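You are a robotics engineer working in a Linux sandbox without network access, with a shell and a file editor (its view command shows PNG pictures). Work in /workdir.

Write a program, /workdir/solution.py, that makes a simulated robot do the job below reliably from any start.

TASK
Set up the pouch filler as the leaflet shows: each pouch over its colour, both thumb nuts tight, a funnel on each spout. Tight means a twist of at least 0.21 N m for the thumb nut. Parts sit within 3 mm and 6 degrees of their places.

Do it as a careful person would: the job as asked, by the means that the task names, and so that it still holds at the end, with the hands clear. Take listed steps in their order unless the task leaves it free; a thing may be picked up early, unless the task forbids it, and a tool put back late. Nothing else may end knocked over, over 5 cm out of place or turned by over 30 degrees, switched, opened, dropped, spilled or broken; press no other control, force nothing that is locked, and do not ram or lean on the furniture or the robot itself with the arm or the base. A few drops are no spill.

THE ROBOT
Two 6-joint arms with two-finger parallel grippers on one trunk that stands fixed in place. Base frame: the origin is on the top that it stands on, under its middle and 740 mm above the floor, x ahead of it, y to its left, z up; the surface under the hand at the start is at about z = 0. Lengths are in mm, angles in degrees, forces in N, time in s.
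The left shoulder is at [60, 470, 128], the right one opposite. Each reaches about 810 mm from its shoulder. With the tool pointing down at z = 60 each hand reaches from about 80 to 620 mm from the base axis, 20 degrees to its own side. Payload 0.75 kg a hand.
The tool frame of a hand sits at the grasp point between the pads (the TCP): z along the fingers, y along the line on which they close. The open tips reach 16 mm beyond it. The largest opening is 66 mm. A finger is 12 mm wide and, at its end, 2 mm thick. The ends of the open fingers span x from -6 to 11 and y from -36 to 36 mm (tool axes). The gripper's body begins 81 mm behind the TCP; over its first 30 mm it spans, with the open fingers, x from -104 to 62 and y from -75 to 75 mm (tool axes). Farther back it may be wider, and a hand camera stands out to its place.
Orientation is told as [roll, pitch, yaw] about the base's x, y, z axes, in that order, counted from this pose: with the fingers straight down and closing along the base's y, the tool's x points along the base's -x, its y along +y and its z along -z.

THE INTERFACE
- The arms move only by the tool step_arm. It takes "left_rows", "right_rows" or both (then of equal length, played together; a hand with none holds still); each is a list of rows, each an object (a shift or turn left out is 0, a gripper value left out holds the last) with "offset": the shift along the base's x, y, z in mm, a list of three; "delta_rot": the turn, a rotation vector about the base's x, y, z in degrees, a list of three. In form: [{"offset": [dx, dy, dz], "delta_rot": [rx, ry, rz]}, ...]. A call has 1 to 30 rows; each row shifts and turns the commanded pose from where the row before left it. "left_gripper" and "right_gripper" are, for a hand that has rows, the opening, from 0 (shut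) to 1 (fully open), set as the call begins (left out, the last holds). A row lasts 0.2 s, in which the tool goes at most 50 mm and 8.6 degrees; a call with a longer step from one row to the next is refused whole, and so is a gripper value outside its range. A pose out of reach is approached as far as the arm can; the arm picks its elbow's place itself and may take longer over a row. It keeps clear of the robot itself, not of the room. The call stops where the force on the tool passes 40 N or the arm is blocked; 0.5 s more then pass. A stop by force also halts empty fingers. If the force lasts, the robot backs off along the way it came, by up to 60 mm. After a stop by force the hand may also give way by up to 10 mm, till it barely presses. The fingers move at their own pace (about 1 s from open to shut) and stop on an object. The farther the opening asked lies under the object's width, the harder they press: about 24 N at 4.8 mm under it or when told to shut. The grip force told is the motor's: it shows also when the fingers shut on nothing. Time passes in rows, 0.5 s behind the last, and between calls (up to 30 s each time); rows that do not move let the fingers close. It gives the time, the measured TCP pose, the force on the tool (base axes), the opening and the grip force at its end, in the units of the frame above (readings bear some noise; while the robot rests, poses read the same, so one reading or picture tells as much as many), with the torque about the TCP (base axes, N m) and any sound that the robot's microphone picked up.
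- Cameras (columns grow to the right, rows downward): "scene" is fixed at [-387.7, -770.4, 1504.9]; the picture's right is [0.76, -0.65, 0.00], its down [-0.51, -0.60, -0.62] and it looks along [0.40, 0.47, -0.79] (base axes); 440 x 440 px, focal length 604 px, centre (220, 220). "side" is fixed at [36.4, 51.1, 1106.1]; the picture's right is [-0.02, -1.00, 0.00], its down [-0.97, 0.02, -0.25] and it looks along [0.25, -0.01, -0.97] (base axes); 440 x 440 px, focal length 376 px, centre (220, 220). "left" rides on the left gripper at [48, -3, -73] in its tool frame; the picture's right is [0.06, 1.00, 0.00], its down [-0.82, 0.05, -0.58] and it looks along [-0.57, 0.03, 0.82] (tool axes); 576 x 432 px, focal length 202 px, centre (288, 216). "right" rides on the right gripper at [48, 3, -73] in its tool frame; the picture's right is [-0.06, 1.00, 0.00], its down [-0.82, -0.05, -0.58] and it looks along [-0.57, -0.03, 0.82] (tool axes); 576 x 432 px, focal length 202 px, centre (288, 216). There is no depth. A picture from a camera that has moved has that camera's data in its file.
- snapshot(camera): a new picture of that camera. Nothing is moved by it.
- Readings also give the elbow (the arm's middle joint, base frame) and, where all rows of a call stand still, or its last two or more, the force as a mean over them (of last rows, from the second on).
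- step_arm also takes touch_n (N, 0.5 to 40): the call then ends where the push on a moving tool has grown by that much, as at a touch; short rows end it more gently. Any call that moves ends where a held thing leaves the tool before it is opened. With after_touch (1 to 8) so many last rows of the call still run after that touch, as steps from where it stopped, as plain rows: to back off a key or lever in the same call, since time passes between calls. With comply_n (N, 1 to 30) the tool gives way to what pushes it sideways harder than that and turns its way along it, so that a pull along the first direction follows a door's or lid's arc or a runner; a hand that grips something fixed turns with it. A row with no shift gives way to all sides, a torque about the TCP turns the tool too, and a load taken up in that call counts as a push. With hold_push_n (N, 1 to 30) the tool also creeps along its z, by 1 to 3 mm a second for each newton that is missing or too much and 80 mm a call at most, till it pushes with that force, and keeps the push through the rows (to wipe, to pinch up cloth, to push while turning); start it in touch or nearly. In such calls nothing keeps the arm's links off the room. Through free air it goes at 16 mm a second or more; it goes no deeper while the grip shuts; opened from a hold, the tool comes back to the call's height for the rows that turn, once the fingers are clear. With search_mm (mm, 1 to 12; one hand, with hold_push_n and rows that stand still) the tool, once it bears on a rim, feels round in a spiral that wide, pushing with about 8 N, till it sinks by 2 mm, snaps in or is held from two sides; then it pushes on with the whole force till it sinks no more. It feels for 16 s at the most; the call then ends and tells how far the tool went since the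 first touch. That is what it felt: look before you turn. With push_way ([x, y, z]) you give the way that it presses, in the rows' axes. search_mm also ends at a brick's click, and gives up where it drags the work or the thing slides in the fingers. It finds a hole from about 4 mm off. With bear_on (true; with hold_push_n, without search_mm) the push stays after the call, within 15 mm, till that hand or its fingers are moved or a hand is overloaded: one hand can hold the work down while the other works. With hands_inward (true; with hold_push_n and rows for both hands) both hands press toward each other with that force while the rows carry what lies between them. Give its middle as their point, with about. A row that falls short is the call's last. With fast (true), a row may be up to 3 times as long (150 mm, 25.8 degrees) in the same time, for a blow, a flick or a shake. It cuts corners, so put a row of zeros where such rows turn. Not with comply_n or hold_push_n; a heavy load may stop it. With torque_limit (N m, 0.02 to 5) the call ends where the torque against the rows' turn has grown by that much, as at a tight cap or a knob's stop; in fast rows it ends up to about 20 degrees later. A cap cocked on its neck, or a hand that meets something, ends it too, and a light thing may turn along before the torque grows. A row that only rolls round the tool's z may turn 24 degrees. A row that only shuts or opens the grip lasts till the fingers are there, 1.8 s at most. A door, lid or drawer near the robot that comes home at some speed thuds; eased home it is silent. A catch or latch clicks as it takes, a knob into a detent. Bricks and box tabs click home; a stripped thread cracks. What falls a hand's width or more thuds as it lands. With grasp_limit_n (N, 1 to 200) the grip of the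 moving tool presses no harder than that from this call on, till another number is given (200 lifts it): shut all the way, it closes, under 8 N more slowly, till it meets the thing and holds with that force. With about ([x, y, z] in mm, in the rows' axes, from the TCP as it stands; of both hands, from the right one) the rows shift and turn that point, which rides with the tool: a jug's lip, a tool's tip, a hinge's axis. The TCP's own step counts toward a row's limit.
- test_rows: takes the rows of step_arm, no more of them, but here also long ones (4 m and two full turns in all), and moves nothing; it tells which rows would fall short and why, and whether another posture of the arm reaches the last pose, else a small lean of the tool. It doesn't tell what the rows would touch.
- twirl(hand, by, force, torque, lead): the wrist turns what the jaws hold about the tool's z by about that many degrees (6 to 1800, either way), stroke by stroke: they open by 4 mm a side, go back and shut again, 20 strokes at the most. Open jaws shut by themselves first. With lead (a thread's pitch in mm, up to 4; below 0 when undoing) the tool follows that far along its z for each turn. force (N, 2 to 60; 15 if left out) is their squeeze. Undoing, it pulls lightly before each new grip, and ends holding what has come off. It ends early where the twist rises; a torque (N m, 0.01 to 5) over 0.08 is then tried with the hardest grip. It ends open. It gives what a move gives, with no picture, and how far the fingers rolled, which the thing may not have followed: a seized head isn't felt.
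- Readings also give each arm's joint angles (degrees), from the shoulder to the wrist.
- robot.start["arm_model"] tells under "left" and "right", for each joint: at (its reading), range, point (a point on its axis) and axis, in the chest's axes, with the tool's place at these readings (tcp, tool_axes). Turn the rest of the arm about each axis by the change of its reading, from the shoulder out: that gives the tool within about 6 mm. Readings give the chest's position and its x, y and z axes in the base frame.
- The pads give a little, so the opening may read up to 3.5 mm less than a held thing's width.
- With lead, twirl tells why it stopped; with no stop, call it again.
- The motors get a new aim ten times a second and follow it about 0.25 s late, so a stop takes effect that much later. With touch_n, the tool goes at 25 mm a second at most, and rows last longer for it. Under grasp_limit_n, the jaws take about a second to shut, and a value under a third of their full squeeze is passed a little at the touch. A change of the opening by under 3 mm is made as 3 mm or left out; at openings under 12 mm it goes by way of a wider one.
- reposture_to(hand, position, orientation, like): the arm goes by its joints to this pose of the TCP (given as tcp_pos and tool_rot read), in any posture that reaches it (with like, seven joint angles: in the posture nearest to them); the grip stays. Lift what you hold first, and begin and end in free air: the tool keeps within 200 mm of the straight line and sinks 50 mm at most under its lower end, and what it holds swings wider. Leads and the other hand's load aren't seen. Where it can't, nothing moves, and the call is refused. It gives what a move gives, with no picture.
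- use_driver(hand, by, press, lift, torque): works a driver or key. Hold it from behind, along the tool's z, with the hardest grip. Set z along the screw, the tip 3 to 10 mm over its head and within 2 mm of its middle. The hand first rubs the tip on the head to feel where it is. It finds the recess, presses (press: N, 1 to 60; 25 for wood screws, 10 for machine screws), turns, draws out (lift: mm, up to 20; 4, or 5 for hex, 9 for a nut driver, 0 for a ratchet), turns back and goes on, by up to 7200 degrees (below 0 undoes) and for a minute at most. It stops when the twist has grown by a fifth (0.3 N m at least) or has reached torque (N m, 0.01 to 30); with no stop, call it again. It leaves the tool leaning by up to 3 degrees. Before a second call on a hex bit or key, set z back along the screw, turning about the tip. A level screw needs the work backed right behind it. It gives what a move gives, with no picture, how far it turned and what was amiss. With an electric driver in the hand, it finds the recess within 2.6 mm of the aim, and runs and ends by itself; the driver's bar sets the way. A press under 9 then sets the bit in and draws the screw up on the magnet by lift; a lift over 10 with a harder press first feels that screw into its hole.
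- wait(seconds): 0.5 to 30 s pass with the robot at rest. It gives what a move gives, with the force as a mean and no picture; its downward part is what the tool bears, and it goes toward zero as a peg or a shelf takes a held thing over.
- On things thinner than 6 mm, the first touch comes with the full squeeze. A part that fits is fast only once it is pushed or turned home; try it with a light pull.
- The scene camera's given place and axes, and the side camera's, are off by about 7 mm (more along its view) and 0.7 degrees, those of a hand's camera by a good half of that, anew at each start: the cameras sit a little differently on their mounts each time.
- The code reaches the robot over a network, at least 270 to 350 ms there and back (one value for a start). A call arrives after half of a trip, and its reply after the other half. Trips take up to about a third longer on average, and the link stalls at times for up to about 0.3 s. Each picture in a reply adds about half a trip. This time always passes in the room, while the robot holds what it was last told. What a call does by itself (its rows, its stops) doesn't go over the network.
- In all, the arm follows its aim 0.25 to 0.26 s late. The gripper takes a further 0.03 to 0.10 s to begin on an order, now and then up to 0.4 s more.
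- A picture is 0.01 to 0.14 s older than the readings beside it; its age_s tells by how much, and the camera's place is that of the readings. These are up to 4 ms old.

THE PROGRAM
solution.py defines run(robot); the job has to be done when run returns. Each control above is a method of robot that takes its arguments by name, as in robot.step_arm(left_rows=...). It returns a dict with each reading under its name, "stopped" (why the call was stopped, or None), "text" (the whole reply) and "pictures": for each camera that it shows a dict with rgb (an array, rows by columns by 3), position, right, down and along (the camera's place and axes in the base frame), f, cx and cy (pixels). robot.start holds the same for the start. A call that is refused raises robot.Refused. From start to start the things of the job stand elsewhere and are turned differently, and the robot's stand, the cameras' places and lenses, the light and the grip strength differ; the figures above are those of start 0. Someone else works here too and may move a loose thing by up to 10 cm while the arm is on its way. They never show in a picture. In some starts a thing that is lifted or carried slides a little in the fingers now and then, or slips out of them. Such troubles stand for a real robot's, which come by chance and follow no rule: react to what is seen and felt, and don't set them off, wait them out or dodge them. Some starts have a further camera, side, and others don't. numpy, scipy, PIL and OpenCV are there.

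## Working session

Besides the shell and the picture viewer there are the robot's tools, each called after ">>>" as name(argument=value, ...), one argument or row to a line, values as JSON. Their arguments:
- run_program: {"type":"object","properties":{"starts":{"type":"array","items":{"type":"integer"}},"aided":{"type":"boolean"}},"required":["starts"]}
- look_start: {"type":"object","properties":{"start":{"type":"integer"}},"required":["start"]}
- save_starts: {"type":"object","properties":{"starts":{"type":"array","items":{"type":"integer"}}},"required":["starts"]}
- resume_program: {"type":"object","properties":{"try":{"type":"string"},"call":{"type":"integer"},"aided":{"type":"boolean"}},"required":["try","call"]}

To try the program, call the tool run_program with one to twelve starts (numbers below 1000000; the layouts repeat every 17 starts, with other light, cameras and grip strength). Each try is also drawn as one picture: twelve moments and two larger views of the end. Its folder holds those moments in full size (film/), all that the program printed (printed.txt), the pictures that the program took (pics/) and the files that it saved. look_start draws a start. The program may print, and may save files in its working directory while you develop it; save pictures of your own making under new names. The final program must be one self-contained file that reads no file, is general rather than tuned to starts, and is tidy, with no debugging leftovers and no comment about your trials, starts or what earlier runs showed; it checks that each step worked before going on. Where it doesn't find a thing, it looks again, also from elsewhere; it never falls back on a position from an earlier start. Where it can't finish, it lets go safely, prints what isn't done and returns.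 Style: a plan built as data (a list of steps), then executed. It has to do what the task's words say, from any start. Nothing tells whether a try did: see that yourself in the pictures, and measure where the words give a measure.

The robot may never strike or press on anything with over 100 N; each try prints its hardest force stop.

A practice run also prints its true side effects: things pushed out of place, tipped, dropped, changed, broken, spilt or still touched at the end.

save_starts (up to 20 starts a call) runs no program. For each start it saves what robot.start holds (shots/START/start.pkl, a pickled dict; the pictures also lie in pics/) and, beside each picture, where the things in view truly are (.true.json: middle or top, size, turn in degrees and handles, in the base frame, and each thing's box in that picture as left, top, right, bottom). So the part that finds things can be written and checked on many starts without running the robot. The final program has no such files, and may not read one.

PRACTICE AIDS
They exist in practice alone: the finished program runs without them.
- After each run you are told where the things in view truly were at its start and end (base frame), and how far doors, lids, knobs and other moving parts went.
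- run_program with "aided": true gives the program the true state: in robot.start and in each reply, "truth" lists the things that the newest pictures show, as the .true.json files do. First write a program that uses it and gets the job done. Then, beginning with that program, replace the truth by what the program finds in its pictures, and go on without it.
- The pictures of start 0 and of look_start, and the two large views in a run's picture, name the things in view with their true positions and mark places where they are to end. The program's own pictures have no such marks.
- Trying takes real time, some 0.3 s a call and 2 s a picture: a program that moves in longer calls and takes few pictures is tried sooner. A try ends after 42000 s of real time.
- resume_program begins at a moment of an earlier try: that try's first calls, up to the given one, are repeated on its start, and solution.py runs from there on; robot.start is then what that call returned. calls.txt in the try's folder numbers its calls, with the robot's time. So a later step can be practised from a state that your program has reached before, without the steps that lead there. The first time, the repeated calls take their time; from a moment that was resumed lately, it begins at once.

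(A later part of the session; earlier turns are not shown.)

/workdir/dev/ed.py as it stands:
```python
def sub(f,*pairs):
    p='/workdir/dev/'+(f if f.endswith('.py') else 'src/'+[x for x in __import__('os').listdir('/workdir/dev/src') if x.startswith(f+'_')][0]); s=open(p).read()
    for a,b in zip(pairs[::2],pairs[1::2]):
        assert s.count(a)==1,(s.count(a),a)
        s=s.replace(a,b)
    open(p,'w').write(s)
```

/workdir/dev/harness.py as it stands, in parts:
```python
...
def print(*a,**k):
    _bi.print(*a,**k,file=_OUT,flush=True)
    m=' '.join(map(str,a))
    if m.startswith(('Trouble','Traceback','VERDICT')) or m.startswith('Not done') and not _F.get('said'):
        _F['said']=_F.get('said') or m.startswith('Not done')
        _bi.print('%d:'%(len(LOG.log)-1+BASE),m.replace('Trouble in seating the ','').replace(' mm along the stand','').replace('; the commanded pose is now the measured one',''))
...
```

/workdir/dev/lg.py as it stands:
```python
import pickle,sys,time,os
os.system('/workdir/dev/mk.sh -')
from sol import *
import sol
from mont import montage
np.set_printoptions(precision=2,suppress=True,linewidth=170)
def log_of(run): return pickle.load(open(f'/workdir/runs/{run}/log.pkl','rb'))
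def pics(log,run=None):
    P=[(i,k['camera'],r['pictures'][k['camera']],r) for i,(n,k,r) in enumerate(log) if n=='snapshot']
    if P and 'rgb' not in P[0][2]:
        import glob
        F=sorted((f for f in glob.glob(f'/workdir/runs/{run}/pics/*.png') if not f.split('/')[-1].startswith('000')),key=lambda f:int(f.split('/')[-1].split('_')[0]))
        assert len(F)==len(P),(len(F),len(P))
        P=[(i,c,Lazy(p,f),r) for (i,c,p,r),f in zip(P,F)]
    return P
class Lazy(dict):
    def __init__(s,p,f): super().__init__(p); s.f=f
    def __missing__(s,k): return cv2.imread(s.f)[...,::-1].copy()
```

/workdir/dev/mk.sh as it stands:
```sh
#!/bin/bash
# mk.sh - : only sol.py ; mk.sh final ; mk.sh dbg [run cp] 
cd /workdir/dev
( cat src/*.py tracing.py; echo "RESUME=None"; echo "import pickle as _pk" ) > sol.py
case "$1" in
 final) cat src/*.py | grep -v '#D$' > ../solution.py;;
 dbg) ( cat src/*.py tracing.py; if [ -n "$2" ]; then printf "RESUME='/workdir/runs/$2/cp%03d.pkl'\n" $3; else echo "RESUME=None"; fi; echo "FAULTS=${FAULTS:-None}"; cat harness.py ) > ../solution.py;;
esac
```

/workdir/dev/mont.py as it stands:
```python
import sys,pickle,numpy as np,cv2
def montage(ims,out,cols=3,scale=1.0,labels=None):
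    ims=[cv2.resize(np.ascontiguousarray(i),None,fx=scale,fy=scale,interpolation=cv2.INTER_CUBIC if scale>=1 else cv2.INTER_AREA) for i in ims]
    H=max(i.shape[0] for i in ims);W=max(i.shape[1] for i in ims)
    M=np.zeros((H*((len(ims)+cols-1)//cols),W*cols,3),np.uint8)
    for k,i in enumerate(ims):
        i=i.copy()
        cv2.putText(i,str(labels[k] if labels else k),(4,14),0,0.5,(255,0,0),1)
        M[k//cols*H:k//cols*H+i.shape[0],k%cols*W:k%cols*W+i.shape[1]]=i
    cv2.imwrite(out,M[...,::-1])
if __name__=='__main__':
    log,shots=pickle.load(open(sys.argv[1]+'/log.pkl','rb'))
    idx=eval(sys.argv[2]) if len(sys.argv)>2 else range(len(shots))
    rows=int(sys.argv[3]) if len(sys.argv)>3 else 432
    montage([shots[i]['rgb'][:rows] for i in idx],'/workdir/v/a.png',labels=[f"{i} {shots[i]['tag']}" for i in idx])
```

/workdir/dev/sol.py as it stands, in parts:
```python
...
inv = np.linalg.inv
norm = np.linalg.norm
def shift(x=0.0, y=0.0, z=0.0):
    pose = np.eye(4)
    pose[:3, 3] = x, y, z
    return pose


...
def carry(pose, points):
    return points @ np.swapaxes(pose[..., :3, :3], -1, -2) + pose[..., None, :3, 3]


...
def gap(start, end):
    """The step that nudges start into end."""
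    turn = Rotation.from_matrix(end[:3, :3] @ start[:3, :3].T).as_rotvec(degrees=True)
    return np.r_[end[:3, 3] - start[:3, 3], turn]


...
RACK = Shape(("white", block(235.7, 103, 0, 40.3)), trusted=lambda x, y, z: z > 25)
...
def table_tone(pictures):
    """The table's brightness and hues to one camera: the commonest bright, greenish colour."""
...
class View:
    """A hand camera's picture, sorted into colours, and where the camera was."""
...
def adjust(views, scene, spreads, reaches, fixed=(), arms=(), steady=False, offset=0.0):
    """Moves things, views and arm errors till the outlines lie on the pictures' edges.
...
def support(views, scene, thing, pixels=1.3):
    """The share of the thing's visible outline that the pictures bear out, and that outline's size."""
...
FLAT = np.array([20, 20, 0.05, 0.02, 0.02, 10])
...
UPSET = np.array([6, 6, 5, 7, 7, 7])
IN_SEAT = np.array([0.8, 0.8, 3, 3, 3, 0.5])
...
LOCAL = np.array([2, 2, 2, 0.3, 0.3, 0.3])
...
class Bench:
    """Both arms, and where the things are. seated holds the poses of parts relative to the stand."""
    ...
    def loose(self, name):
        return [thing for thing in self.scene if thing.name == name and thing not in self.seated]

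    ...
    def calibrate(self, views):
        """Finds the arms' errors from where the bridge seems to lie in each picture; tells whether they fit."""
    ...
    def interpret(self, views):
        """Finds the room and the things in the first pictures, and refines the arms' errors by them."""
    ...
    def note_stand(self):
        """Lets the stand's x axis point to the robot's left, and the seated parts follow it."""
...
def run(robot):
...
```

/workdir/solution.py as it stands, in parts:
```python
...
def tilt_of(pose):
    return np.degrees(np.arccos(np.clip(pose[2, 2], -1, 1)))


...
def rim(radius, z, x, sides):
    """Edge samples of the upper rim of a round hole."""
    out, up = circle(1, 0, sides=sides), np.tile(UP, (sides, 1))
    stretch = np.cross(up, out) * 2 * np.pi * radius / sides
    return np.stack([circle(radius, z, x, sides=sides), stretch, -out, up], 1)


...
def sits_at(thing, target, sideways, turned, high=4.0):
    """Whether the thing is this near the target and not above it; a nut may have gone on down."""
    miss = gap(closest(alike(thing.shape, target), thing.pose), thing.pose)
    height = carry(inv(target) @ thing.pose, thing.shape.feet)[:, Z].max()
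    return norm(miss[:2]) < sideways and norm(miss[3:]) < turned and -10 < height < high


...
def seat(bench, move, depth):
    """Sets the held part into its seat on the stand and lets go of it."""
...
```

```bash
cd /workdir/dev; cat > fin.py <<'EOF'
from lg import *
import glob,json
def load(run):
    d='/workdir/runs/'+run
    F=sorted((f for f in glob.glob(d+'/pics/*.png') if not f.split('/')[-1].startswith('000')),key=lambda f:int(f.split('/')[-1].split('_')[0]))
    snaps=[int(l.split()[0]) for l in open(d+'/calls.txt') if 'snapshot' in l]
    M=dict(zip(snaps,F))
    def pic(n):
        p=json.load(open(M[n][:-3]+'json')); p['rgb']=cv2.imread(M[n])[...,::-1].copy(); return M[n].split('_')[-1][:-4],p
    class R: start=pickle.load(open('/workdir/shots/%s/start.pkl'%run.split('start')[1],'rb'))
    b=Bench(R); A={a.hand:a for a in b.arms}; P=[pic(n) for n in snaps[:24]]; V=[]
    for a in b.arms:
        Q=[p for c,p in P if c==a.hand]; a.tone=table_tone(Q); V+=[View(a,p,66) for p in Q]
    assert b.calibrate(V); b.interpret(V); b.note_stand()
    def view(n,w=66):
        c,p=pic(n); return View(A[c],p,w)
    return b,view,snaps
EOF
cat > t21.py <<'EOF'
from fin import *
b,view,snaps=load('029_start115'); tgt=b.stand.pose@shift(z=8)
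b.scene=[t for t in b.scene if t.name in('stand','leaflet','rack','holder')]
rack=b.loose('rack')[0]; rack.pose=tgt
v=view(159,32); v.spread=LOCAL
adjust([v],b.scene,{rack:IN_SEAT},(6,4,2.5,2),[b.stand])
print('single',gap(tgt,rack.pose),support([v],b.scene,rack),support([v],b.scene,b.stand),v.error,carry(inv(tgt)@rack.pose,RACK.feet)[:,2])
for name,ns in (('survey',[n for n in snaps if 929<n<979]),('inspect',[n for n in snaps if 1076<n<1110])):
    V=[view(n) for n in ns]; rack.pose=tgt; s0=b.stand.pose
    adjust(V,b.scene,{rack:UPSET,b.stand:FLAT},(6,4,2.5,2))
    t2=b.stand.pose@shift(z=8); print(name,len(V),gap(s0,b.stand.pose),gap(t2,rack.pose),support(V,b.scene,rack),carry(inv(t2)@rack.pose,RACK.feet)[:,2]); b.stand.pose=s0
EOF
python3 t21.py
```

```text
single [-0.11 -0.66  0.45 -1.95 -0.32  0.21] (np.float64(0.9655172413793104), np.float64(28.0)) (np.float64(0.9166666666666666), np.float64(11.0)) [-0.12  2.8  -1.98 -0.03 -0.05 -0.  ] [ 4.78  4.07 -3.17 -3.88]
survey 24 [-0.23  0.41  0.    0.01 -0.    0.01] [ 0.12 -2.62  3.06 -1.72  0.51  0.16] (np.float64(0.2007077577674562), np.float64(515.1758775253578)) [ 6.24  7.04 -0.92 -0.12]
inspect 9 [ 0.47  0.78 -0.    0.01 -0.   -0.04] [ 0.07 -3.16  3.08 -1.27  0.51  0.36] (np.float64(0.4031237272625291), np.float64(681.4130197428261)) [5.32 6.15 0.01 0.85]
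```

```bash
cd /workdir/dev; python3 - <<'EOF'
import glob,re,numpy as np
np.set_printoptions(precision=1,suppress=True,linewidth=200)
for nm,(L,W) in (('rack',(236,103)),('bridge',(336,44))):
    R=[]
    for f in sorted(glob.glob('/workdir/runs/02[0-8]*/out.txt')):
        t=open(f).read()
        for m in re.finditer(r'\n \d+ measure \w+ s\S+ e\[[^\]]*\] y\S+ t\S+ %s s(\S+)/(\d+) e\[([^\]]*)\] y\S+ t(\S+)/(\d+)[^\n]*\n  result \[([^\]]*)\]\n(.{7})'%nm,t):
            r=np.array(m[6].split(),float); R.append((np.linalg.norm(r[3:5]),abs(r[5]),r[2],int(m[5]),m[7]=='Trouble',f.split('/')[-2],r))
    R.sort(key=lambda x:-x[0]); print(nm,len(R))
    for x in R[:12]: print('  %.1f'%x[0],x[3:])
    print('  tilts',np.array([x[0] for x in R[12:]])); print('  yaw max',np.sort([x[1] for x in R])[-5:],'z',np.sort([x[2] for x in R])[-12:])
EOF
grep -h VERDICT /workdir/runs/023_start58/out.txt
cat > t21.py <<'EOF'
from fin import *
for s in (104,105,106,107,108,109):
    run='029_start%d'%s
    if not os.path.exists('/workdir/shots/%d'%s): continue
EOF
```

```text
rack 0
  tilts []
  yaw max [] z []
bridge 0
  tilts []
  yaw max [] z []
VERDICT r1.0 b1.0 p2.1 f184.7 p1.1 f391.8 p1.1y4 f321.9 p1.8 f388.5 n1.0 n299.7t90 cpu 246
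```

```bash
cd /workdir/dev; cat > t31.py <<'EOF'
import glob,re,sys,numpy as np
np.set_printoptions(precision=1,suppress=True,linewidth=200)
for nm in ('rack','bridge'):
    R=[]
    for f in sorted(glob.glob('/workdir/runs/0[23][0-9]*/out.txt')):
        t=open(f).read()
        for m in re.finditer(r'\n \d+ measure +\w+ s\S+ e\[[^\]]*\] y\S+ t\S+ %s s(\S+)/(\d+) e\[([^\]]*)\] y\S+ t(\S+)/(\d+)[^\n]*\n  result \[([^\]]*)\]\n(.{7})'%nm,t):
            r=np.array(m[6].split(),float); R.append((np.linalg.norm(r[3:5]),abs(r[5]),r[2],int(m[5]),m[7]=='Trouble',f.split('/')[-2],r))
    R.sort(key=lambda x:-x[0]); print(nm,len(R))
    for x in R[:11]: print('  %.1f'%x[0],x[3:])
    print('  tilts',np.array([x[0] for x in R[11:]])); print('  yaw max',np.sort([x[1] for x in R])[-5:],'z',np.sort([x[2] for x in R])[-12:])
EOF
python3 t31.py
```

```text
rack 57
  3.5 (3, True, '027_start78', array([ 0.3,  0. ,  1.7,  0.1, -3.5,  0.7]))
  2.9 (1, True, '028_start92', array([ 0.4, -1.2,  3.6, -2.9, -0.5,  0.1]))
  1.6 (1, True, '028_start82', array([-0.5, -0.4,  2.7, -1.5,  0.6, -0.3]))
  1.6 (1, False, '023_start58', array([-0.1, -0.3,  1.5, -1.5, -0.4,  0.3]))
  1.2 (1, False, '021_start47', array([-0.1, -0. ,  2.1,  0.9,  0.8,  0. ]))
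  1.0 (0, False, '027_start66', array([-0.6, -0.3, -1.6, -0.9,  0.5, -0.2]))
  0.6 (0, False, '024_start71', array([ 0.5, -0.2,  0.8, -0.6, -0.1, -0. ]))
  0.4 (0, False, '027_start80', array([-0.1, -0.1,  0. , -0.4, -0.2, -0. ]))
  0.4 (0, False, '021_start47', array([ 0. , -0.1, -0.2, -0.4, -0.1,  0. ]))
  0.4 (0, False, '027_start78', array([ 0.3, -0. , -0.1,  0.4, -0.1,  0.1]))
  0.4 (0, False, '021_start45', array([ 0.1,  0. , -0.6, -0. , -0.4,  0.1]))
  tilts [0.4 0.4 0.4 0.4 0.3 0.3 0.3 0.3 0.3 0.3 0.2 0.2 0.2 0.2 0.2 0.2 0.2 0.2 0.2 0.2 0.2 0.2 0.1 0.1 0.1 0.1 0.1 0.1 0.1 0.1 0.1 0.1 0.1 0.1 0.1 0.1 0.1 0.1 0.1 0.1 0.1 0.  0.  0.  0.  0. ]
  yaw max [0.2 0.2 0.3 0.3 0.7] z [-0.   0.  -0.   0.1  0.4  0.7  0.8  1.5  1.7  2.1  2.7  3.6]
bridge 70
  12.2 (12, False, '024_start75', array([ -2.4,   6.1,   9.5, -12.2,   0.2,  -1.1]))
  11.7 (12, False, '024_start75', array([ -0.5,   1.3,  11.1, -11.5,  -2.1,  -0.3]))
  11.0 (12, False, '024_start75', array([ -1.4,   1.6,   9.6, -11. ,  -0.9,  -0.2]))
  7.3 (7, False, '024_start75', array([ 0.5,  3.5,  1. , -7.3, -0.7,  0.2]))
  7.0 (7, False, '024_start75', array([-0.4,  4.1,  1.1, -7. , -0.2, -0.2]))
  6.0 (6, False, '024_start75', array([-4.5,  1.4, 11.3, -4.3, -4.2, -1.6]))
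  5.3 (5, False, '024_start75', array([-3.9,  1.3, 11.2, -4.3, -3.1, -1.4]))
  5.1 (5, False, '024_start75', array([-0.5,  2.9, -0.4, -5.1,  0.5, -0.2]))
  5.1 (5, False, '024_start75', array([-2.9,  0.7, 11.4, -4.3, -2.7, -1.1]))
  4.9 (5, False, '024_start75', array([-2.6,  0.9, 11.2, -4.4, -2.2, -1.1]))
  4.8 (5, False, '024_start75', array([-3. ,  1.8, 11. , -4.2, -2.4, -1.3]))
  tilts [4.7 4.7 4.6 4.4 4.4 3.9 3.8 3.2 2.  2.  1.4 1.4 1.3 1.2 1.2 1.1 1.  1.  1.  1.  0.9 0.9 0.9 0.9 0.9 0.8 0.8 0.8 0.8 0.7 0.7 0.7 0.7 0.7 0.6 0.6 0.6 0.6 0.6 0.5 0.5 0.5 0.5 0.5 0.5 0.4 0.4 0.4 0.3
 0.3 0.3 0.2 0.2 0.2 0.1 0.1 0.1 0.  0. ]
  yaw max [1.4 1.4 1.6 2.4 7.9] z [ 9.6 10.6 11.  11.1 11.2 11.2 11.3 11.3 11.4 11.4 11.5 11.6]
```

```bash
cd /workdir/dev; cat > e1.py <<'EOF'
from ed import sub
sub('i','''        """Notes a part that sits in the seat. A pouch stands free there; the seat locates the others."""
''','''        """Notes a part that sits in the seat.

        A pouch stands free there; the seat locates the others. A rack that is out of level
        has one end on the seat's rim.
        """
''','''            if sits_at(thing, target, *limits):
''','''            if sits_at(thing, target, *limits) and (self.name != "rack" or tilt_of(thing.pose) < 0.85):
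''')
EOF
python3 e1.py; rm e1.py; ./mk.sh dbg; python3 -c "import ast;ast.parse(open('/workdir/solution.py').read())"
```

```text
(no output)
```

>>> run_program(
  starts=[116,117,118,119,120,121,122,123,128,132,145,162],
  aided=true,
)

```text
start 116: the program ran to its end; ended at 2258 s after 1198 calls; force stops 0; side effects: none; picture: runs/031_start116/film.png
truly, at the start (base frame, mm): filling stand middle [347.0, 10.0, 71.0], turned -90.0 degrees; pouch rack middle [159.0, 313.0, 20.0], turned 24.0 degrees; blue bridge middle [240.0, -5.0, 5.0], turned -90.0 degrees; empty kale pouch middle [326.0, -242.0, 60.0], turned -62.0 degrees; small funnel middle [576.0, 293.0, 28.0], turned 114.0 degrees; empty kale pouch middle [481.0, -207.0, 60.0], turned -59.0 degrees; small funnel middle [494.0, 117.0, 28.0], turned 143.0 degrees; empty carrot pouch middle [176.0, -257.0, 60.0], turned 31.0 degrees; small funnel middle [491.0, -51.0, 28.0], turned -56.0 degrees; empty carrot pouch middle [110.0, -123.0, 60.0], turned 120.0 degrees; small funnel middle [439.0, 456.0, 28.0], turned -17.0 degrees; thumb nut middle [470.0, 43.0, 10.0], turned -81.0 degrees; thumb nut middle [402.0, -204.0, 10.0], turned -169.0 degrees; funnel holder middle [448.0, 295.0, 7.0], turned -90.0 degrees; leaflet middle [651.0, 8.0, 133.0], turned -89.0 degrees; auger middle [288.0, -460.0, 49.0], turned -90.0 degrees
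truly, at the end (base frame, mm): filling stand middle [345.0, 9.0, 71.0], turned -90.0 degrees; pouch rack middle [345.0, 10.0, 28.0], turned -90.0 degrees; blue bridge middle [346.0, 10.0, 124.0], turned -90.0 degrees; empty kale pouch middle [346.0, 39.0, 72.0], turned 1.0 degrees; small funnel middle [346.0, 96.0, 148.0], turned 92.0 degrees; empty kale pouch middle [345.0, 96.0, 72.0], turned -179.0 degrees; small funnel middle [346.0, 38.0, 148.0], turned 161.0 degrees; empty carrot pouch middle [347.0, -76.0, 72.0], turned 5.0 degrees; small funnel middle [346.0, -76.0, 148.0], turned -87.0 degrees; empty carrot pouch middle [346.0, -19.0, 72.0], turned 180.0 degrees; small funnel middle [347.0, -19.0, 148.0], turned -45.0 degrees; thumb nut middle [346.0, 159.0, 139.0], turned -147.0 degrees; thumb nut middle [346.0, -141.0, 139.0], turned -146.0 degrees; auger middle [288.0, -460.0, 49.0], turned -90.0 degrees; pusher middle [398.0, -455.0, 39.0], turned -90.0 degrees; beaker middle [488.0, -465.0, 50.0], turned -90.0 degrees
127: rack at +0: the rack is no longer where it was seen
740: nut at -150: the fingers missed the nut
1198: VERDICT r1.0 b1.4 p1.8 f1.8 p1.5 f1.1 p2.1y5 f1.1 p1.1 f2.1 n1.0 n1.0 cpu 135

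start 117: the program ran to its end; ended at 1695 s after 883 calls; force stops 0; side effects: none; picture: runs/031_start117/film.png
truly, at the start (base frame, mm): filling stand middle [364.0, -10.0, 71.0], turned -88.0 degrees; pouch rack middle [285.0, 334.0, 20.0], turned -88.0 degrees; blue bridge middle [241.0, 20.0, 5.0], turned -90.0 degrees; empty kale pouch middle [108.0, -47.0, 60.0], turned -18.0 degrees; small funnel middle [158.0, 270.0, 28.0], turned 18.0 degrees; empty kale pouch middle [467.0, -352.0, 60.0], turned -130.0 degrees; small funnel middle [393.0, 419.0, 28.0], turned -99.0 degrees; empty carrot pouch middle [220.0, -314.0, 60.0], turned -98.0 degrees; small funnel middle [395.0, 188.0, 24.0], turned 33.0 degrees; empty carrot pouch middle [319.0, -267.0, 60.0], turned -162.0 degrees; small funnel middle [596.0, 280.0, 28.0], turned 128.0 degrees; thumb nut middle [490.0, -193.0, 10.0], turned 71.0 degrees; thumb nut middle [483.0, -83.0, 10.0], turned -51.0 degrees; funnel holder middle [448.0, 295.0, 7.0], turned -90.0 degrees; auger middle [288.0, -460.0, 49.0], turned -90.0 degrees; pusher middle [398.0, -455.0, 39.0], turned -90.0 degrees
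truly, at the end (base frame, mm): filling stand middle [364.0, -10.0, 71.0], turned -88.0 degrees; pouch rack middle [365.0, -11.0, 28.0], turned -88.0 degrees; blue bridge middle [365.0, -10.0, 124.0], turned -88.0 degrees; empty kale pouch middle [364.0, 19.0, 72.0], turned 0.0 degrees; small funnel middle [368.0, -96.0, 148.0], turned 106.0 degrees; empty kale pouch middle [361.0, 75.0, 72.0], turned 4.0 degrees; small funnel middle [366.0, -38.0, 148.0], turned 98.0 degrees; empty carrot pouch middle [368.0, -96.0, 72.0], turned 4.0 degrees; small funnel middle [361.0, 76.0, 148.0], turned 45.0 degrees; empty carrot pouch middle [366.0, -38.0, 72.0], turned -176.0 degrees; small funnel middle [364.0, 18.0, 148.0], turned 134.0 degrees; thumb nut middle [358.0, 139.0, 139.0], turned -146.0 degrees; thumb nut middle [370.0, -160.0, 139.0], turned 168.0 degrees; auger middle [288.0, -460.0, 49.0], turned -90.0 degrees; pusher middle [398.0, -455.0, 39.0], turned -90.0 degrees; beaker middle [488.0, -465.0, 50.0], turned -90.0 degrees
883: VERDICT r1.4 b1.0 p1.1y-2 f1.2 p0.4y2 f1.1 p1.2y2 f0.6 p1.1y2 f1.1 n1.2 n0.8 cpu 113

start 118: the program ran to its end; ended at 2442 s after 1245 calls; force stops 0; side effects: none; picture: runs/031_start118/film.png
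truly, at the start (base frame, mm): filling stand middle [348.0, 9.0, 71.0], turned -88.0 degrees; pouch rack middle [105.0, 263.0, 20.0], turned -11.0 degrees; blue bridge middle [219.0, 4.0, 5.0], turned -84.0 degrees; empty kale pouch middle [63.0, -149.0, 60.0], turned -17.0 degrees; small funnel middle [282.0, 407.0, 28.0], turned 91.0 degrees; empty kale pouch middle [487.0, -304.0, 60.0], turned -117.0 degrees; small funnel middle [473.0, 482.0, 28.0], turned -130.0 degrees; empty carrot pouch middle [232.0, -287.0, 60.0], turned 31.0 degrees; small funnel middle [406.0, 253.0, 33.0], turned -90.0 degrees; empty carrot pouch middle [393.0, -279.0, 60.0], turned -84.0 degrees; small funnel middle [574.0, 335.0, 28.0], turned 40.0 degrees; thumb nut middle [348.0, 216.0, 10.0], turned 3.0 degrees; thumb nut middle [488.0, -57.0, 10.0], turned 101.0 degrees; funnel holder middle [448.0, 295.0, 7.0], turned -90.0 degrees; leaflet middle [638.0, 24.0, 133.0], turned -88.0 degrees; auger middle [288.0, -460.0, 49.0], turned -90.0 degrees
truly, at the end (base frame, mm): filling stand middle [347.0, 9.0, 71.0], turned -88.0 degrees; pouch rack middle [347.0, 10.0, 28.0], turned -88.0 degrees; blue bridge middle [347.0, 9.0, 124.0], turned -88.0 degrees; empty kale pouch middle [345.0, 95.0, 72.0], turned -1.0 degrees; small funnel middle [344.0, 95.0, 148.0], turned -134.0 degrees; empty kale pouch middle [346.0, 37.0, 72.0], turned 2.0 degrees; small funnel middle [348.0, -19.0, 148.0], turned -66.0 degrees; empty carrot pouch middle [348.0, -19.0, 72.0], turned 2.0 degrees; small funnel middle [346.0, 37.0, 148.0], turned -103.0 degrees; empty carrot pouch middle [349.0, -76.0, 72.0], turned 0.0 degrees; small funnel middle [349.0, -77.0, 148.0], turned -12.0 degrees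; thumb nut middle [353.0, -141.0, 139.0], turned 19.0 degrees; thumb nut middle [343.0, 159.0, 139.0], turned -44.0 degrees; auger middle [288.0, -460.0, 49.0], turned -90.0 degrees; pusher middle [398.0, -455.0, 39.0], turned -90.0 degrees; beaker middle [488.0, -465.0, 50.0], turned -90.0 degrees
145: rack at +0: stopped in row 7 (left hand): the held thing left the tool
476: carrot at -86: stopped in row 6 (right hand): the held thing left the tool
881: funnel at -86: stopped in row 7 (left hand): the held thing left the tool
1078: funnel at +86: stopped in row 9 (left hand): the held thing left the tool
1245: VERDICT r1.0 b0.0 p1.1y-3 f0.6 p0.5 f0.5 p0.5 f0.5 p1.1y-2 f1.1 n0.8 n1.2 cpu 177

start 119: the program ran to its end; ended at 1532 s after 793 calls; force stops 0; side effects: none; picture: runs/031_start119/film.png
truly, at the start (base frame, mm): filling stand middle [368.0, 49.0, 71.0], turned -89.0 degrees; pouch rack middle [294.0, 376.0, 20.0], turned -96.0 degrees; blue bridge middle [245.0, 27.0, 5.0], turned -89.0 degrees; empty kale pouch middle [123.0, 65.0, 60.0], turned 16.0 degrees; small funnel middle [459.0, 458.0, 28.0], turned 87.0 degrees; empty kale pouch middle [454.0, -312.0, 60.0], turned -89.0 degrees; small funnel middle [671.0, 290.0, 28.0], turned -48.0 degrees; empty carrot pouch middle [150.0, -305.0, 60.0], turned 144.0 degrees; small funnel middle [146.0, 266.0, 28.0], turned -176.0 degrees; empty carrot pouch middle [335.0, -224.0, 60.0], turned -176.0 degrees; small funnel middle [618.0, 440.0, 28.0], turned -162.0 degrees; thumb nut middle [171.0, 170.0, 10.0], turned -46.0 degrees; thumb nut middle [477.0, 207.0, 10.0], turned 76.0 degrees; leaflet middle [611.0, 10.0, 133.0], turned -90.0 degrees; pusher middle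 [398.0, -405.0, 39.0], turned -90.0 degrees; auger middle [288.0, -410.0, 49.0], turned -90.0 degrees
truly, at the end (base frame, mm): filling stand middle [368.0, 49.0, 71.0], turned -89.0 degrees; pouch rack middle [369.0, 49.0, 28.0], turned -89.0 degrees; blue bridge middle [369.0, 48.0, 124.0], turned 91.0 degrees; empty kale pouch middle [367.0, 134.0, 72.0], turned 3.0 degrees; small funnel middle [370.0, 20.0, 148.0], turned -81.0 degrees; empty kale pouch middle [368.0, 78.0, 72.0], turned 3.0 degrees; small funnel middle [367.0, 133.0, 148.0], turned -81.0 degrees; empty carrot pouch middle [371.0, -37.0, 72.0], turned -177.0 degrees; small funnel middle [372.0, -37.0, 148.0], turned -119.0 degrees; empty carrot pouch middle [369.0, 21.0, 72.0], turned -178.0 degrees; small funnel middle [369.0, 77.0, 148.0], turned -170.0 degrees; thumb nut middle [365.0, 199.0, 139.0], turned -57.0 degrees; thumb nut middle [372.0, -101.0, 139.0], turned -57.0 degrees; auger middle [288.0, -410.0, 49.0], turned -90.0 degrees; pusher middle [398.0, -405.0, 39.0], turned -90.0 degrees; wiper cage middle [283.0, -525.0, 36.0], turned -90.0 degrees
793: VERDICT r1.0 b1.4 p0.7y2 f1.6 p0.7y2 f1.6 p1.6y2 f2.6 p0.7 f1.6 n0.4 n1.4 cpu 139

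start 120: the program ran to its end; ended at 1674 s after 868 calls; force stops 0; side effects: none; picture: runs/031_start120/film.png
truly, at the start (base frame, mm): filling stand middle [357.0, -5.0, 71.0], turned -90.0 degrees; pouch rack middle [297.0, 315.0, 20.0], turned -92.0 degrees; blue bridge middle [206.0, -5.0, 5.0], turned -79.0 degrees; empty kale pouch middle [259.0, -309.0, 60.0], turned -158.0 degrees; small funnel middle [445.0, 446.0, 28.0], turned 30.0 degrees; empty kale pouch middle [470.0, -381.0, 60.0], turned 15.0 degrees; small funnel middle [482.0, 288.0, 33.0], turned -93.0 degrees; empty carrot pouch middle [365.0, -354.0, 60.0], turned 109.0 degrees; small funnel middle [167.0, 258.0, 28.0], turned -150.0 degrees; empty carrot pouch middle [469.0, -184.0, 60.0], turned 93.0 degrees; small funnel middle [607.0, 242.0, 28.0], turned 135.0 degrees; thumb nut middle [467.0, -68.0, 10.0], turned 38.0 degrees; thumb nut middle [482.0, 69.0, 10.0], turned -58.0 degrees; funnel holder middle [438.0, 248.0, 7.0], turned -93.0 degrees; leaflet middle [634.0, -31.0, 133.0], turned -88.0 degrees; auger middle [288.0, -460.0, 49.0], turned -90.0 degrees
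truly, at the end (base frame, mm): filling stand middle [357.0, -5.0, 71.0], turned -90.0 degrees; pouch rack middle [358.0, -5.0, 28.0], turned -90.0 degrees; blue bridge middle [358.0, -6.0, 124.0], turned -90.0 degrees; empty kale pouch middle [358.0, 79.0, 72.0], turned 177.0 degrees; small funnel middle [358.0, -35.0, 148.0], turned -94.0 degrees; empty kale pouch middle [358.0, 24.0, 72.0], turned -179.0 degrees; small funnel middle [358.0, 23.0, 148.0], turned 135.0 degrees; empty carrot pouch middle [357.0, -92.0, 72.0], turned -179.0 degrees; small funnel middle [358.0, -91.0, 148.0], turned -77.0 degrees; empty carrot pouch middle [358.0, -34.0, 72.0], turned 180.0 degrees; small funnel middle [359.0, 80.0, 148.0], turned 124.0 degrees; thumb nut middle [358.0, -155.0, 139.0], turned -22.0 degrees; thumb nut middle [358.0, 145.0, 139.0], turned 150.0 degrees; auger middle [288.0, -460.0, 49.0], turned -90.0 degrees; pusher middle [398.0, -455.0, 39.0], turned -90.0 degrees; beaker middle [488.0, -465.0, 50.0], turned -90.0 degrees
868: VERDICT r1.0 b1.4 p1.8y-3 f1.8 p1.1 f1.1 p1.5 f1.1 p1.1 f2.1 n1.0 n1.0 cpu 131

start 121: the program ran to its end; ended at 1933 s after 1042 calls; force stops 0; side effects: none; picture: runs/031_start121/film.png
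truly, at the start (base frame, mm): filling stand middle [369.0, -7.0, 71.0], turned -88.0 degrees; pouch rack middle [283.0, 312.0, 20.0], turned -84.0 degrees; blue bridge middle [256.0, -24.0, 5.0], turned -92.0 degrees; empty kale pouch middle [122.0, -85.0, 60.0], turned 122.0 degrees; small funnel middle [168.0, 194.0, 28.0], turned -93.0 degrees; empty kale pouch middle [235.0, -330.0, 60.0], turned -133.0 degrees; small funnel middle [420.0, 425.0, 28.0], turned -38.0 degrees; empty carrot pouch middle [411.0, -323.0, 60.0], turned 55.0 degrees; small funnel middle [377.0, 198.0, 21.0], turned 155.0 degrees; empty carrot pouch middle [453.0, -232.0, 60.0], turned -175.0 degrees; small funnel middle [493.0, 155.0, 28.0], turned 53.0 degrees; thumb nut middle [108.0, 16.0, 10.0], turned -15.0 degrees; thumb nut middle [486.0, -20.0, 10.0], turned 127.0 degrees; funnel holder middle [461.0, 292.0, 7.0], turned -94.0 degrees; leaflet middle [642.0, -5.0, 133.0], turned -90.0 degrees; pusher middle [398.0, -455.0, 39.0], turned -90.0 degrees
truly, at the end (base frame, mm): filling stand middle [369.0, -7.0, 71.0], turned -88.0 degrees; pouch rack middle [370.0, -8.0, 28.0], turned -89.0 degrees; blue bridge middle [370.0, -7.0, 124.0], turned -88.0 degrees; empty kale pouch middle [367.0, 79.0, 72.0], turned -179.0 degrees; small funnel middle [373.0, -93.0, 148.0], turned -97.0 degrees; empty kale pouch middle [370.0, 20.0, 72.0], turned 6.0 degrees; small funnel middle [371.0, -36.0, 148.0], turned -84.0 degrees; empty carrot pouch middle [373.0, -92.0, 72.0], turned 179.0 degrees; small funnel middle [368.0, 78.0, 148.0], turned -145.0 degrees; empty carrot pouch middle [370.0, -36.0, 72.0], turned -178.0 degrees; small funnel middle [369.0, 21.0, 148.0], turned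 88.0 degrees; thumb nut middle [365.0, 143.0, 139.0], turned -13.0 degrees; thumb nut middle [374.0, -157.0, 139.0], turned 70.0 degrees; auger middle [288.0, -460.0, 49.0], turned -90.0 degrees; pusher middle [398.0, -455.0, 39.0], turned -90.0 degrees; beaker middle [488.0, -465.0, 50.0], turned -90.0 degrees
74: rack at +0: stopped in row 13 (right hand): the held thing left the tool
1042: VERDICT r1.4 b1.0 p1.1 f1.2 p2.5y4 f1.1 p1.1y-3 f2.0 p0.5 f1.1 n1.2 n0.3 cpu 132

start 122: the program ran to its end; ended at 1905 s after 1024 calls; force stops 0; side effects: none; picture: runs/031_start122/film.png
truly, at the start (base frame, mm): filling stand middle [353.0, -15.0, 71.0], turned -90.0 degrees; pouch rack middle [232.0, 346.0, 20.0], turned 60.0 degrees; blue bridge middle [242.0, -5.0, 5.0], turned -90.0 degrees; empty kale pouch middle [149.0, -266.0, 60.0], turned -13.0 degrees; small funnel middle [380.0, 434.0, 28.0], turned 95.0 degrees; empty kale pouch middle [452.0, -287.0, 60.0], turned 97.0 degrees; small funnel middle [524.0, 395.0, 28.0], turned -95.0 degrees; empty carrot pouch middle [297.0, -310.0, 60.0], turned -97.0 degrees; small funnel middle [388.0, 220.0, 33.0], turned -92.0 degrees; empty carrot pouch middle [464.0, -94.0, 60.0], turned -93.0 degrees; small funnel middle [474.0, 122.0, 28.0], turned -65.0 degrees; thumb nut middle [499.0, 50.0, 10.0], turned 49.0 degrees; thumb nut middle [141.0, -85.0, 10.0], turned 157.0 degrees; funnel holder middle [431.0, 260.0, 7.0], turned -92.0 degrees; pusher middle [398.0, -455.0, 39.0], turned -90.0 degrees; auger middle [288.0, -460.0, 49.0], turned -90.0 degrees
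truly, at the end (base frame, mm): filling stand middle [353.0, -15.0, 71.0], turned -90.0 degrees; pouch rack middle [354.0, -15.0, 28.0], turned -90.0 degrees; blue bridge middle [353.0, -15.0, 124.0], turned 90.0 degrees; empty kale pouch middle [354.0, 14.0, 72.0], turned -2.0 degrees; small funnel middle [354.0, 13.0, 148.0], turned 144.0 degrees; empty kale pouch middle [355.0, 70.0, 72.0], turned 179.0 degrees; small funnel middle [353.0, -101.0, 148.0], turned 158.0 degrees; empty carrot pouch middle [353.0, -43.0, 72.0], turned 1.0 degrees; small funnel middle [354.0, 69.0, 148.0], turned -129.0 degrees; empty carrot pouch middle [353.0, -101.0, 72.0], turned -3.0 degrees; small funnel middle [353.0, -44.0, 148.0], turned -16.0 degrees; thumb nut middle [353.0, -165.0, 139.0], turned -103.0 degrees; thumb nut middle [354.0, 135.0, 139.0], turned 32.0 degrees; auger middle [288.0, -460.0, 49.0], turned -90.0 degrees; pusher middle [398.0, -455.0, 39.0], turned -90.0 degrees; beaker middle [488.0, -465.0, 50.0], turned -90.0 degrees
228: kale at +86: the kale did not go into its seat
1024: VERDICT r1.0 b0.0 p1.1y-2 f1.1 p2.1 f0.5 p0.5 f1.8 p0.5y-3 f0.5 n0.0 n1.0 cpu 168

start 123: the program ran to its end; ended at 2017 s after 974 calls; force stops 0; side effects: none; picture: runs/031_start123/film.png
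truly, at the start (base frame, mm): filling stand middle [357.0, -5.0, 71.0], turned -90.0 degrees; pouch rack middle [133.0, 301.0, 20.0], turned -160.0 degrees; blue bridge middle [240.0, -5.0, 5.0], turned -90.0 degrees; empty kale pouch middle [187.0, -331.0, 60.0], turned -79.0 degrees; small funnel middle [482.0, 198.0, 28.0], turned 79.0 degrees; empty kale pouch middle [346.0, -321.0, 60.0], turned -21.0 degrees; small funnel middle [329.0, 235.0, 28.0], turned -176.0 degrees; empty carrot pouch middle [126.0, -40.0, 60.0], turned -150.0 degrees; small funnel middle [413.0, 278.0, 33.0], turned -90.0 degrees; empty carrot pouch middle [485.0, -140.0, 60.0], turned 5.0 degrees; small funnel middle [592.0, 273.0, 28.0], turned 163.0 degrees; thumb nut middle [443.0, -305.0, 10.0], turned 118.0 degrees; thumb nut middle [439.0, -218.0, 10.0], turned 60.0 degrees; pusher middle [398.0, -455.0, 39.0], turned -90.0 degrees; auger middle [288.0, -460.0, 49.0], turned -90.0 degrees; leaflet middle [642.0, -5.0, 133.0], turned -90.0 degrees
truly, at the end (base frame, mm): filling stand middle [357.0, -5.0, 71.0], turned -90.0 degrees; pouch rack middle [358.0, -5.0, 28.0], turned 90.0 degrees; blue bridge middle [359.0, -6.0, 124.0], turned -90.0 degrees; empty kale pouch middle [358.0, 24.0, 72.0], turned -179.0 degrees; small funnel middle [358.0, 23.0, 148.0], turned 108.0 degrees; empty kale pouch middle [359.0, 80.0, 72.0], turned -1.0 degrees; small funnel middle [359.0, 80.0, 148.0], turned -144.0 degrees; empty carrot pouch middle [358.0, -90.0, 72.0], turned 179.0 degrees; small funnel middle [359.0, -34.0, 148.0], turned -67.0 degrees; empty carrot pouch middle [359.0, -35.0, 72.0], turned -2.0 degrees; small funnel middle [359.0, -91.0, 148.0], turned 150.0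 degrees; thumb nut middle [358.0, -155.0, 139.0], turned 19.0 degrees; thumb nut middle [358.0, 145.0, 139.0], turned -114.0 degrees; auger middle [288.0, -460.0, 49.0], turned -90.0 degrees; pusher middle [398.0, -455.0, 39.0], turned -90.0 degrees; beaker middle [488.0, -465.0, 50.0], turned -90.0 degrees
173: rack at +0: the rack sits off its place
974: VERDICT r1.0 b2.2 p1.1 f1.1 p2.1 f2.1 p1.1 f2.1 p2.5y-2 f2.1 n1.0 n1.0 cpu 212

start 128: the program ran to its end; ended at 2054 s after 1086 calls; force stops 0; side effects: none; picture: runs/031_start128/film.png
truly, at the start (base frame, mm): filling stand middle [357.0, 128.0, 71.0], turned -88.0 degrees; pouch rack middle [291.0, 465.0, 20.0], turned -88.0 degrees; blue bridge middle [205.0, 44.0, 5.0], turned -101.0 degrees; empty kale pouch middle [210.0, -212.0, 60.0], turned 10.0 degrees; small funnel middle [576.0, 389.0, 28.0], turned -97.0 degrees; empty kale pouch middle [469.0, -230.0, 60.0], turned -170.0 degrees; small funnel middle [556.0, 520.0, 28.0], turned 27.0 degrees; empty carrot pouch middle [335.0, -237.0, 60.0], turned -121.0 degrees; small funnel middle [108.0, 281.0, 28.0], turned -17.0 degrees; empty carrot pouch middle [454.0, -146.0, 60.0], turned 30.0 degrees; small funnel middle [410.0, 561.0, 28.0], turned -16.0 degrees; thumb nut middle [479.0, -7.0, 10.0], turned 152.0 degrees; thumb nut middle [566.0, -140.0, 10.0], turned -80.0 degrees; funnel holder middle [448.0, 395.0, 7.0], turned -90.0 degrees; pusher middle [398.0, -355.0, 39.0], turned -90.0 degrees; leaflet middle [645.0, 107.0, 133.0], turned -91.0 degrees
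truly, at the end (base frame, mm): filling stand middle [357.0, 128.0, 71.0], turned -88.0 degrees; pouch rack middle [357.0, 128.0, 28.0], turned -88.0 degrees; blue bridge middle [358.0, 127.0, 124.0], turned -88.0 degrees; empty kale pouch middle [355.0, 213.0, 72.0], turned -178.0 degrees; small funnel middle [355.0, 213.0, 148.0], turned -116.0 degrees; empty kale pouch middle [356.0, 156.0, 72.0], turned -176.0 degrees; small funnel middle [359.0, 99.0, 148.0], turned 140.0 degrees; empty carrot pouch middle [360.0, 43.0, 72.0], turned 2.0 degrees; small funnel middle [360.0, 42.0, 148.0], turned 39.0 degrees; empty carrot pouch middle [358.0, 99.0, 72.0], turned 2.0 degrees; small funnel middle [357.0, 155.0, 148.0], turned 98.0 degrees; thumb nut middle [353.0, 278.0, 139.0], turned 110.0 degrees; thumb nut middle [362.0, -22.0, 139.0], turned 81.0 degrees; auger middle [288.0, -360.0, 49.0], turned -90.0 degrees; pusher middle [398.0, -355.0, 39.0], turned -90.0 degrees; wiper cage middle [283.0, -475.0, 36.0], turned -90.0 degrees
718: VERDICT nudge nut [-85. -30.  -9.] [([566.0, -140.0, 10.0], 0)] [([484.0, -170.0, 10.0], 0)]
1086: VERDICT r0.0 b1.4 p1.1 f1.1 p0.5y2 f1.1 p0.4 f0.6 p0.5 f1.8 n1.2 n0.3 cpu 144

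start 132: the program ran to its end; ended at 1566 s after 813 calls; force stops 0; side effects: none; picture: runs/031_start132/film.png
truly, at the start (base frame, mm): filling stand middle [351.0, -16.0, 71.0], turned -92.0 degrees; pouch rack middle [193.0, 275.0, 20.0], turned 175.0 degrees; blue bridge middle [227.0, 26.0, 5.0], turned -94.0 degrees; empty kale pouch middle [476.0, -137.0, 60.0], turned 124.0 degrees; small funnel middle [411.0, 367.0, 33.0], turned -84.0 degrees; empty kale pouch middle [439.0, -308.0, 60.0], turned -7.0 degrees; small funnel middle [564.0, 441.0, 20.0], turned 132.0 degrees; empty carrot pouch middle [167.0, -246.0, 60.0], turned 40.0 degrees; small funnel middle [305.0, 393.0, 28.0], turned 19.0 degrees; empty carrot pouch middle [364.0, -228.0, 60.0], turned 2.0 degrees; small funnel middle [597.0, 265.0, 28.0], turned -77.0 degrees; thumb nut middle [502.0, 16.0, 10.0], turned -90.0 degrees; thumb nut middle [482.0, 82.0, 10.0], turned 74.0 degrees; funnel holder middle [457.0, 330.0, 7.0], turned -84.0 degrees; leaflet middle [635.0, -19.0, 133.0], turned -89.0 degrees; auger middle [288.0, -460.0, 49.0], turned -90.0 degrees
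truly, at the end (base frame, mm): filling stand middle [351.0, -16.0, 71.0], turned -92.0 degrees; pouch rack middle [351.0, -17.0, 28.0], turned 88.0 degrees; blue bridge middle [352.0, -17.0, 124.0], turned -92.0 degrees; empty kale pouch middle [356.0, 69.0, 72.0], turned 178.0 degrees; small funnel middle [351.0, -45.0, 148.0], turned 139.0 degrees; empty kale pouch middle [353.0, 12.0, 72.0], turned 179.0 degrees; small funnel middle [355.0, 69.0, 148.0], turned 25.0 degrees; empty carrot pouch middle [349.0, -102.0, 72.0], turned 178.0 degrees; small funnel middle [348.0, -103.0, 148.0], turned -102.0 degrees; empty carrot pouch middle [351.0, -44.0, 72.0], turned 1.0 degrees; small funnel middle [353.0, 12.0, 148.0], turned -79.0 degrees; thumb nut middle [346.0, -166.0, 139.0], turned 109.0 degrees; thumb nut middle [357.0, 134.0, 139.0], turned -30.0 degrees; auger middle [288.0, -460.0, 49.0], turned -90.0 degrees; pusher middle [398.0, -455.0, 39.0], turned -90.0 degrees; beaker middle [488.0, -465.0, 50.0], turned -90.0 degrees
813: VERDICT r1.0 b1.4 p2.1 f1.1 p1.1 f1.1 p1.1 f1.6 p1.1y3 f1.1 n0.3 n0.8 cpu 106

start 145: the program ran to its end; ended at 1899 s after 950 calls; force stops 0; side effects: none; picture: runs/031_start145/film.png
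truly, at the start (base frame, mm): filling stand middle [357.0, 128.0, 71.0], turned -88.0 degrees; pouch rack middle [291.0, 465.0, 20.0], turned -88.0 degrees; blue bridge middle [205.0, 44.0, 5.0], turned -101.0 degrees; empty kale pouch middle [210.0, -212.0, 60.0], turned 10.0 degrees; small funnel middle [576.0, 389.0, 28.0], turned -97.0 degrees; empty kale pouch middle [469.0, -230.0, 60.0], turned -170.0 degrees; small funnel middle [556.0, 520.0, 28.0], turned 27.0 degrees; empty carrot pouch middle [335.0, -237.0, 60.0], turned -121.0 degrees; small funnel middle [108.0, 281.0, 28.0], turned -17.0 degrees; empty carrot pouch middle [454.0, -146.0, 60.0], turned 30.0 degrees; small funnel middle [410.0, 561.0, 28.0], turned -16.0 degrees; thumb nut middle [479.0, -7.0, 10.0], turned 152.0 degrees; thumb nut middle [566.0, -140.0, 10.0], turned -80.0 degrees; funnel holder middle [448.0, 395.0, 7.0], turned -90.0 degrees; leaflet middle [645.0, 107.0, 133.0], turned -91.0 degrees; auger middle [288.0, -360.0, 49.0], turned -90.0 degrees
truly, at the end (base frame, mm): filling stand middle [353.0, 124.0, 71.0], turned -90.0 degrees; pouch rack middle [354.0, 124.0, 28.0], turned -90.0 degrees; blue bridge middle [353.0, 125.0, 124.0], turned -90.0 degrees; empty kale pouch middle [353.0, 209.0, 72.0], turned 179.0 degrees; small funnel middle [353.0, 210.0, 148.0], turned -133.0 degrees; empty kale pouch middle [354.0, 153.0, 72.0], turned -176.0 degrees; small funnel middle [352.0, 39.0, 148.0], turned 162.0 degrees; empty carrot pouch middle [353.0, 38.0, 72.0], turned 0.0 degrees; small funnel middle [353.0, 96.0, 148.0], turned 79.0 degrees; empty carrot pouch middle [353.0, 95.0, 72.0], turned 0.0 degrees; small funnel middle [353.0, 153.0, 148.0], turned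 21.0 degrees; thumb nut middle [354.0, 274.0, 139.0], turned -119.0 degrees; thumb nut middle [353.0, -26.0, 139.0], turned 33.0 degrees; auger middle [288.0, -360.0, 49.0], turned -90.0 degrees; pusher middle [398.0, -355.0, 39.0], turned -90.0 degrees; wiper cage middle [283.0, -475.0, 36.0], turned -90.0 degrees
569: VERDICT nudge nut [-90.   8.  -9.] [([566.0, -140.0, 10.0], 0)] [([482.0, -134.0, 10.0], 0)]
635: Trouble in tightening the nut at -150: the fingers missed the nut
950: VERDICT r1.0 b1.0 p0.5 f0.5 p1.1y4 f1.1 p0.5 f0.5 p0.5 f0.5 n1.0 n0.0 cpu 144

start 162: the program ran to its end; ended at 1689 s after 888 calls; force stops 0; side effects: none; picture: runs/031_start162/film.png
truly, at the start (base frame, mm): filling stand middle [357.0, 128.0, 71.0], turned -88.0 degrees; pouch rack middle [291.0, 465.0, 20.0], turned -88.0 degrees; blue bridge middle [205.0, 44.0, 5.0], turned -101.0 degrees; empty kale pouch middle [210.0, -212.0, 60.0], turned 10.0 degrees; small funnel middle [576.0, 389.0, 28.0], turned -97.0 degrees; empty kale pouch middle [469.0, -230.0, 60.0], turned -170.0 degrees; small funnel middle [556.0, 520.0, 28.0], turned 27.0 degrees; empty carrot pouch middle [335.0, -237.0, 60.0], turned -121.0 degrees; small funnel middle [108.0, 281.0, 28.0], turned -17.0 degrees; empty carrot pouch middle [454.0, -146.0, 60.0], turned 30.0 degrees; small funnel middle [410.0, 561.0, 28.0], turned -16.0 degrees; thumb nut middle [479.0, -7.0, 10.0], turned 152.0 degrees; thumb nut middle [566.0, -140.0, 10.0], turned -80.0 degrees; pusher middle [398.0, -355.0, 39.0], turned -90.0 degrees; auger middle [288.0, -360.0, 49.0], turned -90.0 degrees; funnel holder middle [448.0, 395.0, 7.0], turned -90.0 degrees
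truly, at the end (base frame, mm): filling stand middle [357.0, 128.0, 71.0], turned -88.0 degrees; pouch rack middle [357.0, 128.0, 28.0], turned -89.0 degrees; blue bridge middle [357.0, 128.0, 124.0], turned 92.0 degrees; empty kale pouch middle [355.0, 214.0, 72.0], turned -179.0 degrees; small funnel middle [354.0, 214.0, 148.0], turned -126.0 degrees; empty kale pouch middle [356.0, 157.0, 72.0], turned -178.0 degrees; small funnel middle [356.0, 157.0, 148.0], turned 166.0 degrees; empty carrot pouch middle [360.0, 43.0, 72.0], turned 2.0 degrees; small funnel middle [358.0, 99.0, 148.0], turned 36.0 degrees; empty carrot pouch middle [358.0, 100.0, 72.0], turned 3.0 degrees; small funnel middle [359.0, 43.0, 148.0], turned 132.0 degrees; thumb nut middle [353.0, 278.0, 139.0], turned -69.0 degrees; thumb nut middle [362.0, -22.0, 139.0], turned 174.0 degrees; auger middle [288.0, -360.0, 49.0], turned -90.0 degrees; pusher middle [398.0, -355.0, 39.0], turned -90.0 degrees; wiper cage middle [283.0, -475.0, 36.0], turned -90.0 degrees
574: VERDICT nudge nut [-84. -32.  -9.] [([566.0, -140.0, 10.0], 0)] [([480.0, -171.0, 10.0], 0)]
888: VERDICT r0.0 b0.0 p1.1 f0.6 p0.5 f0.5 p0.4 f0.5 p0.5 f1.1 n1.2 n0.3 cpu 145
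```

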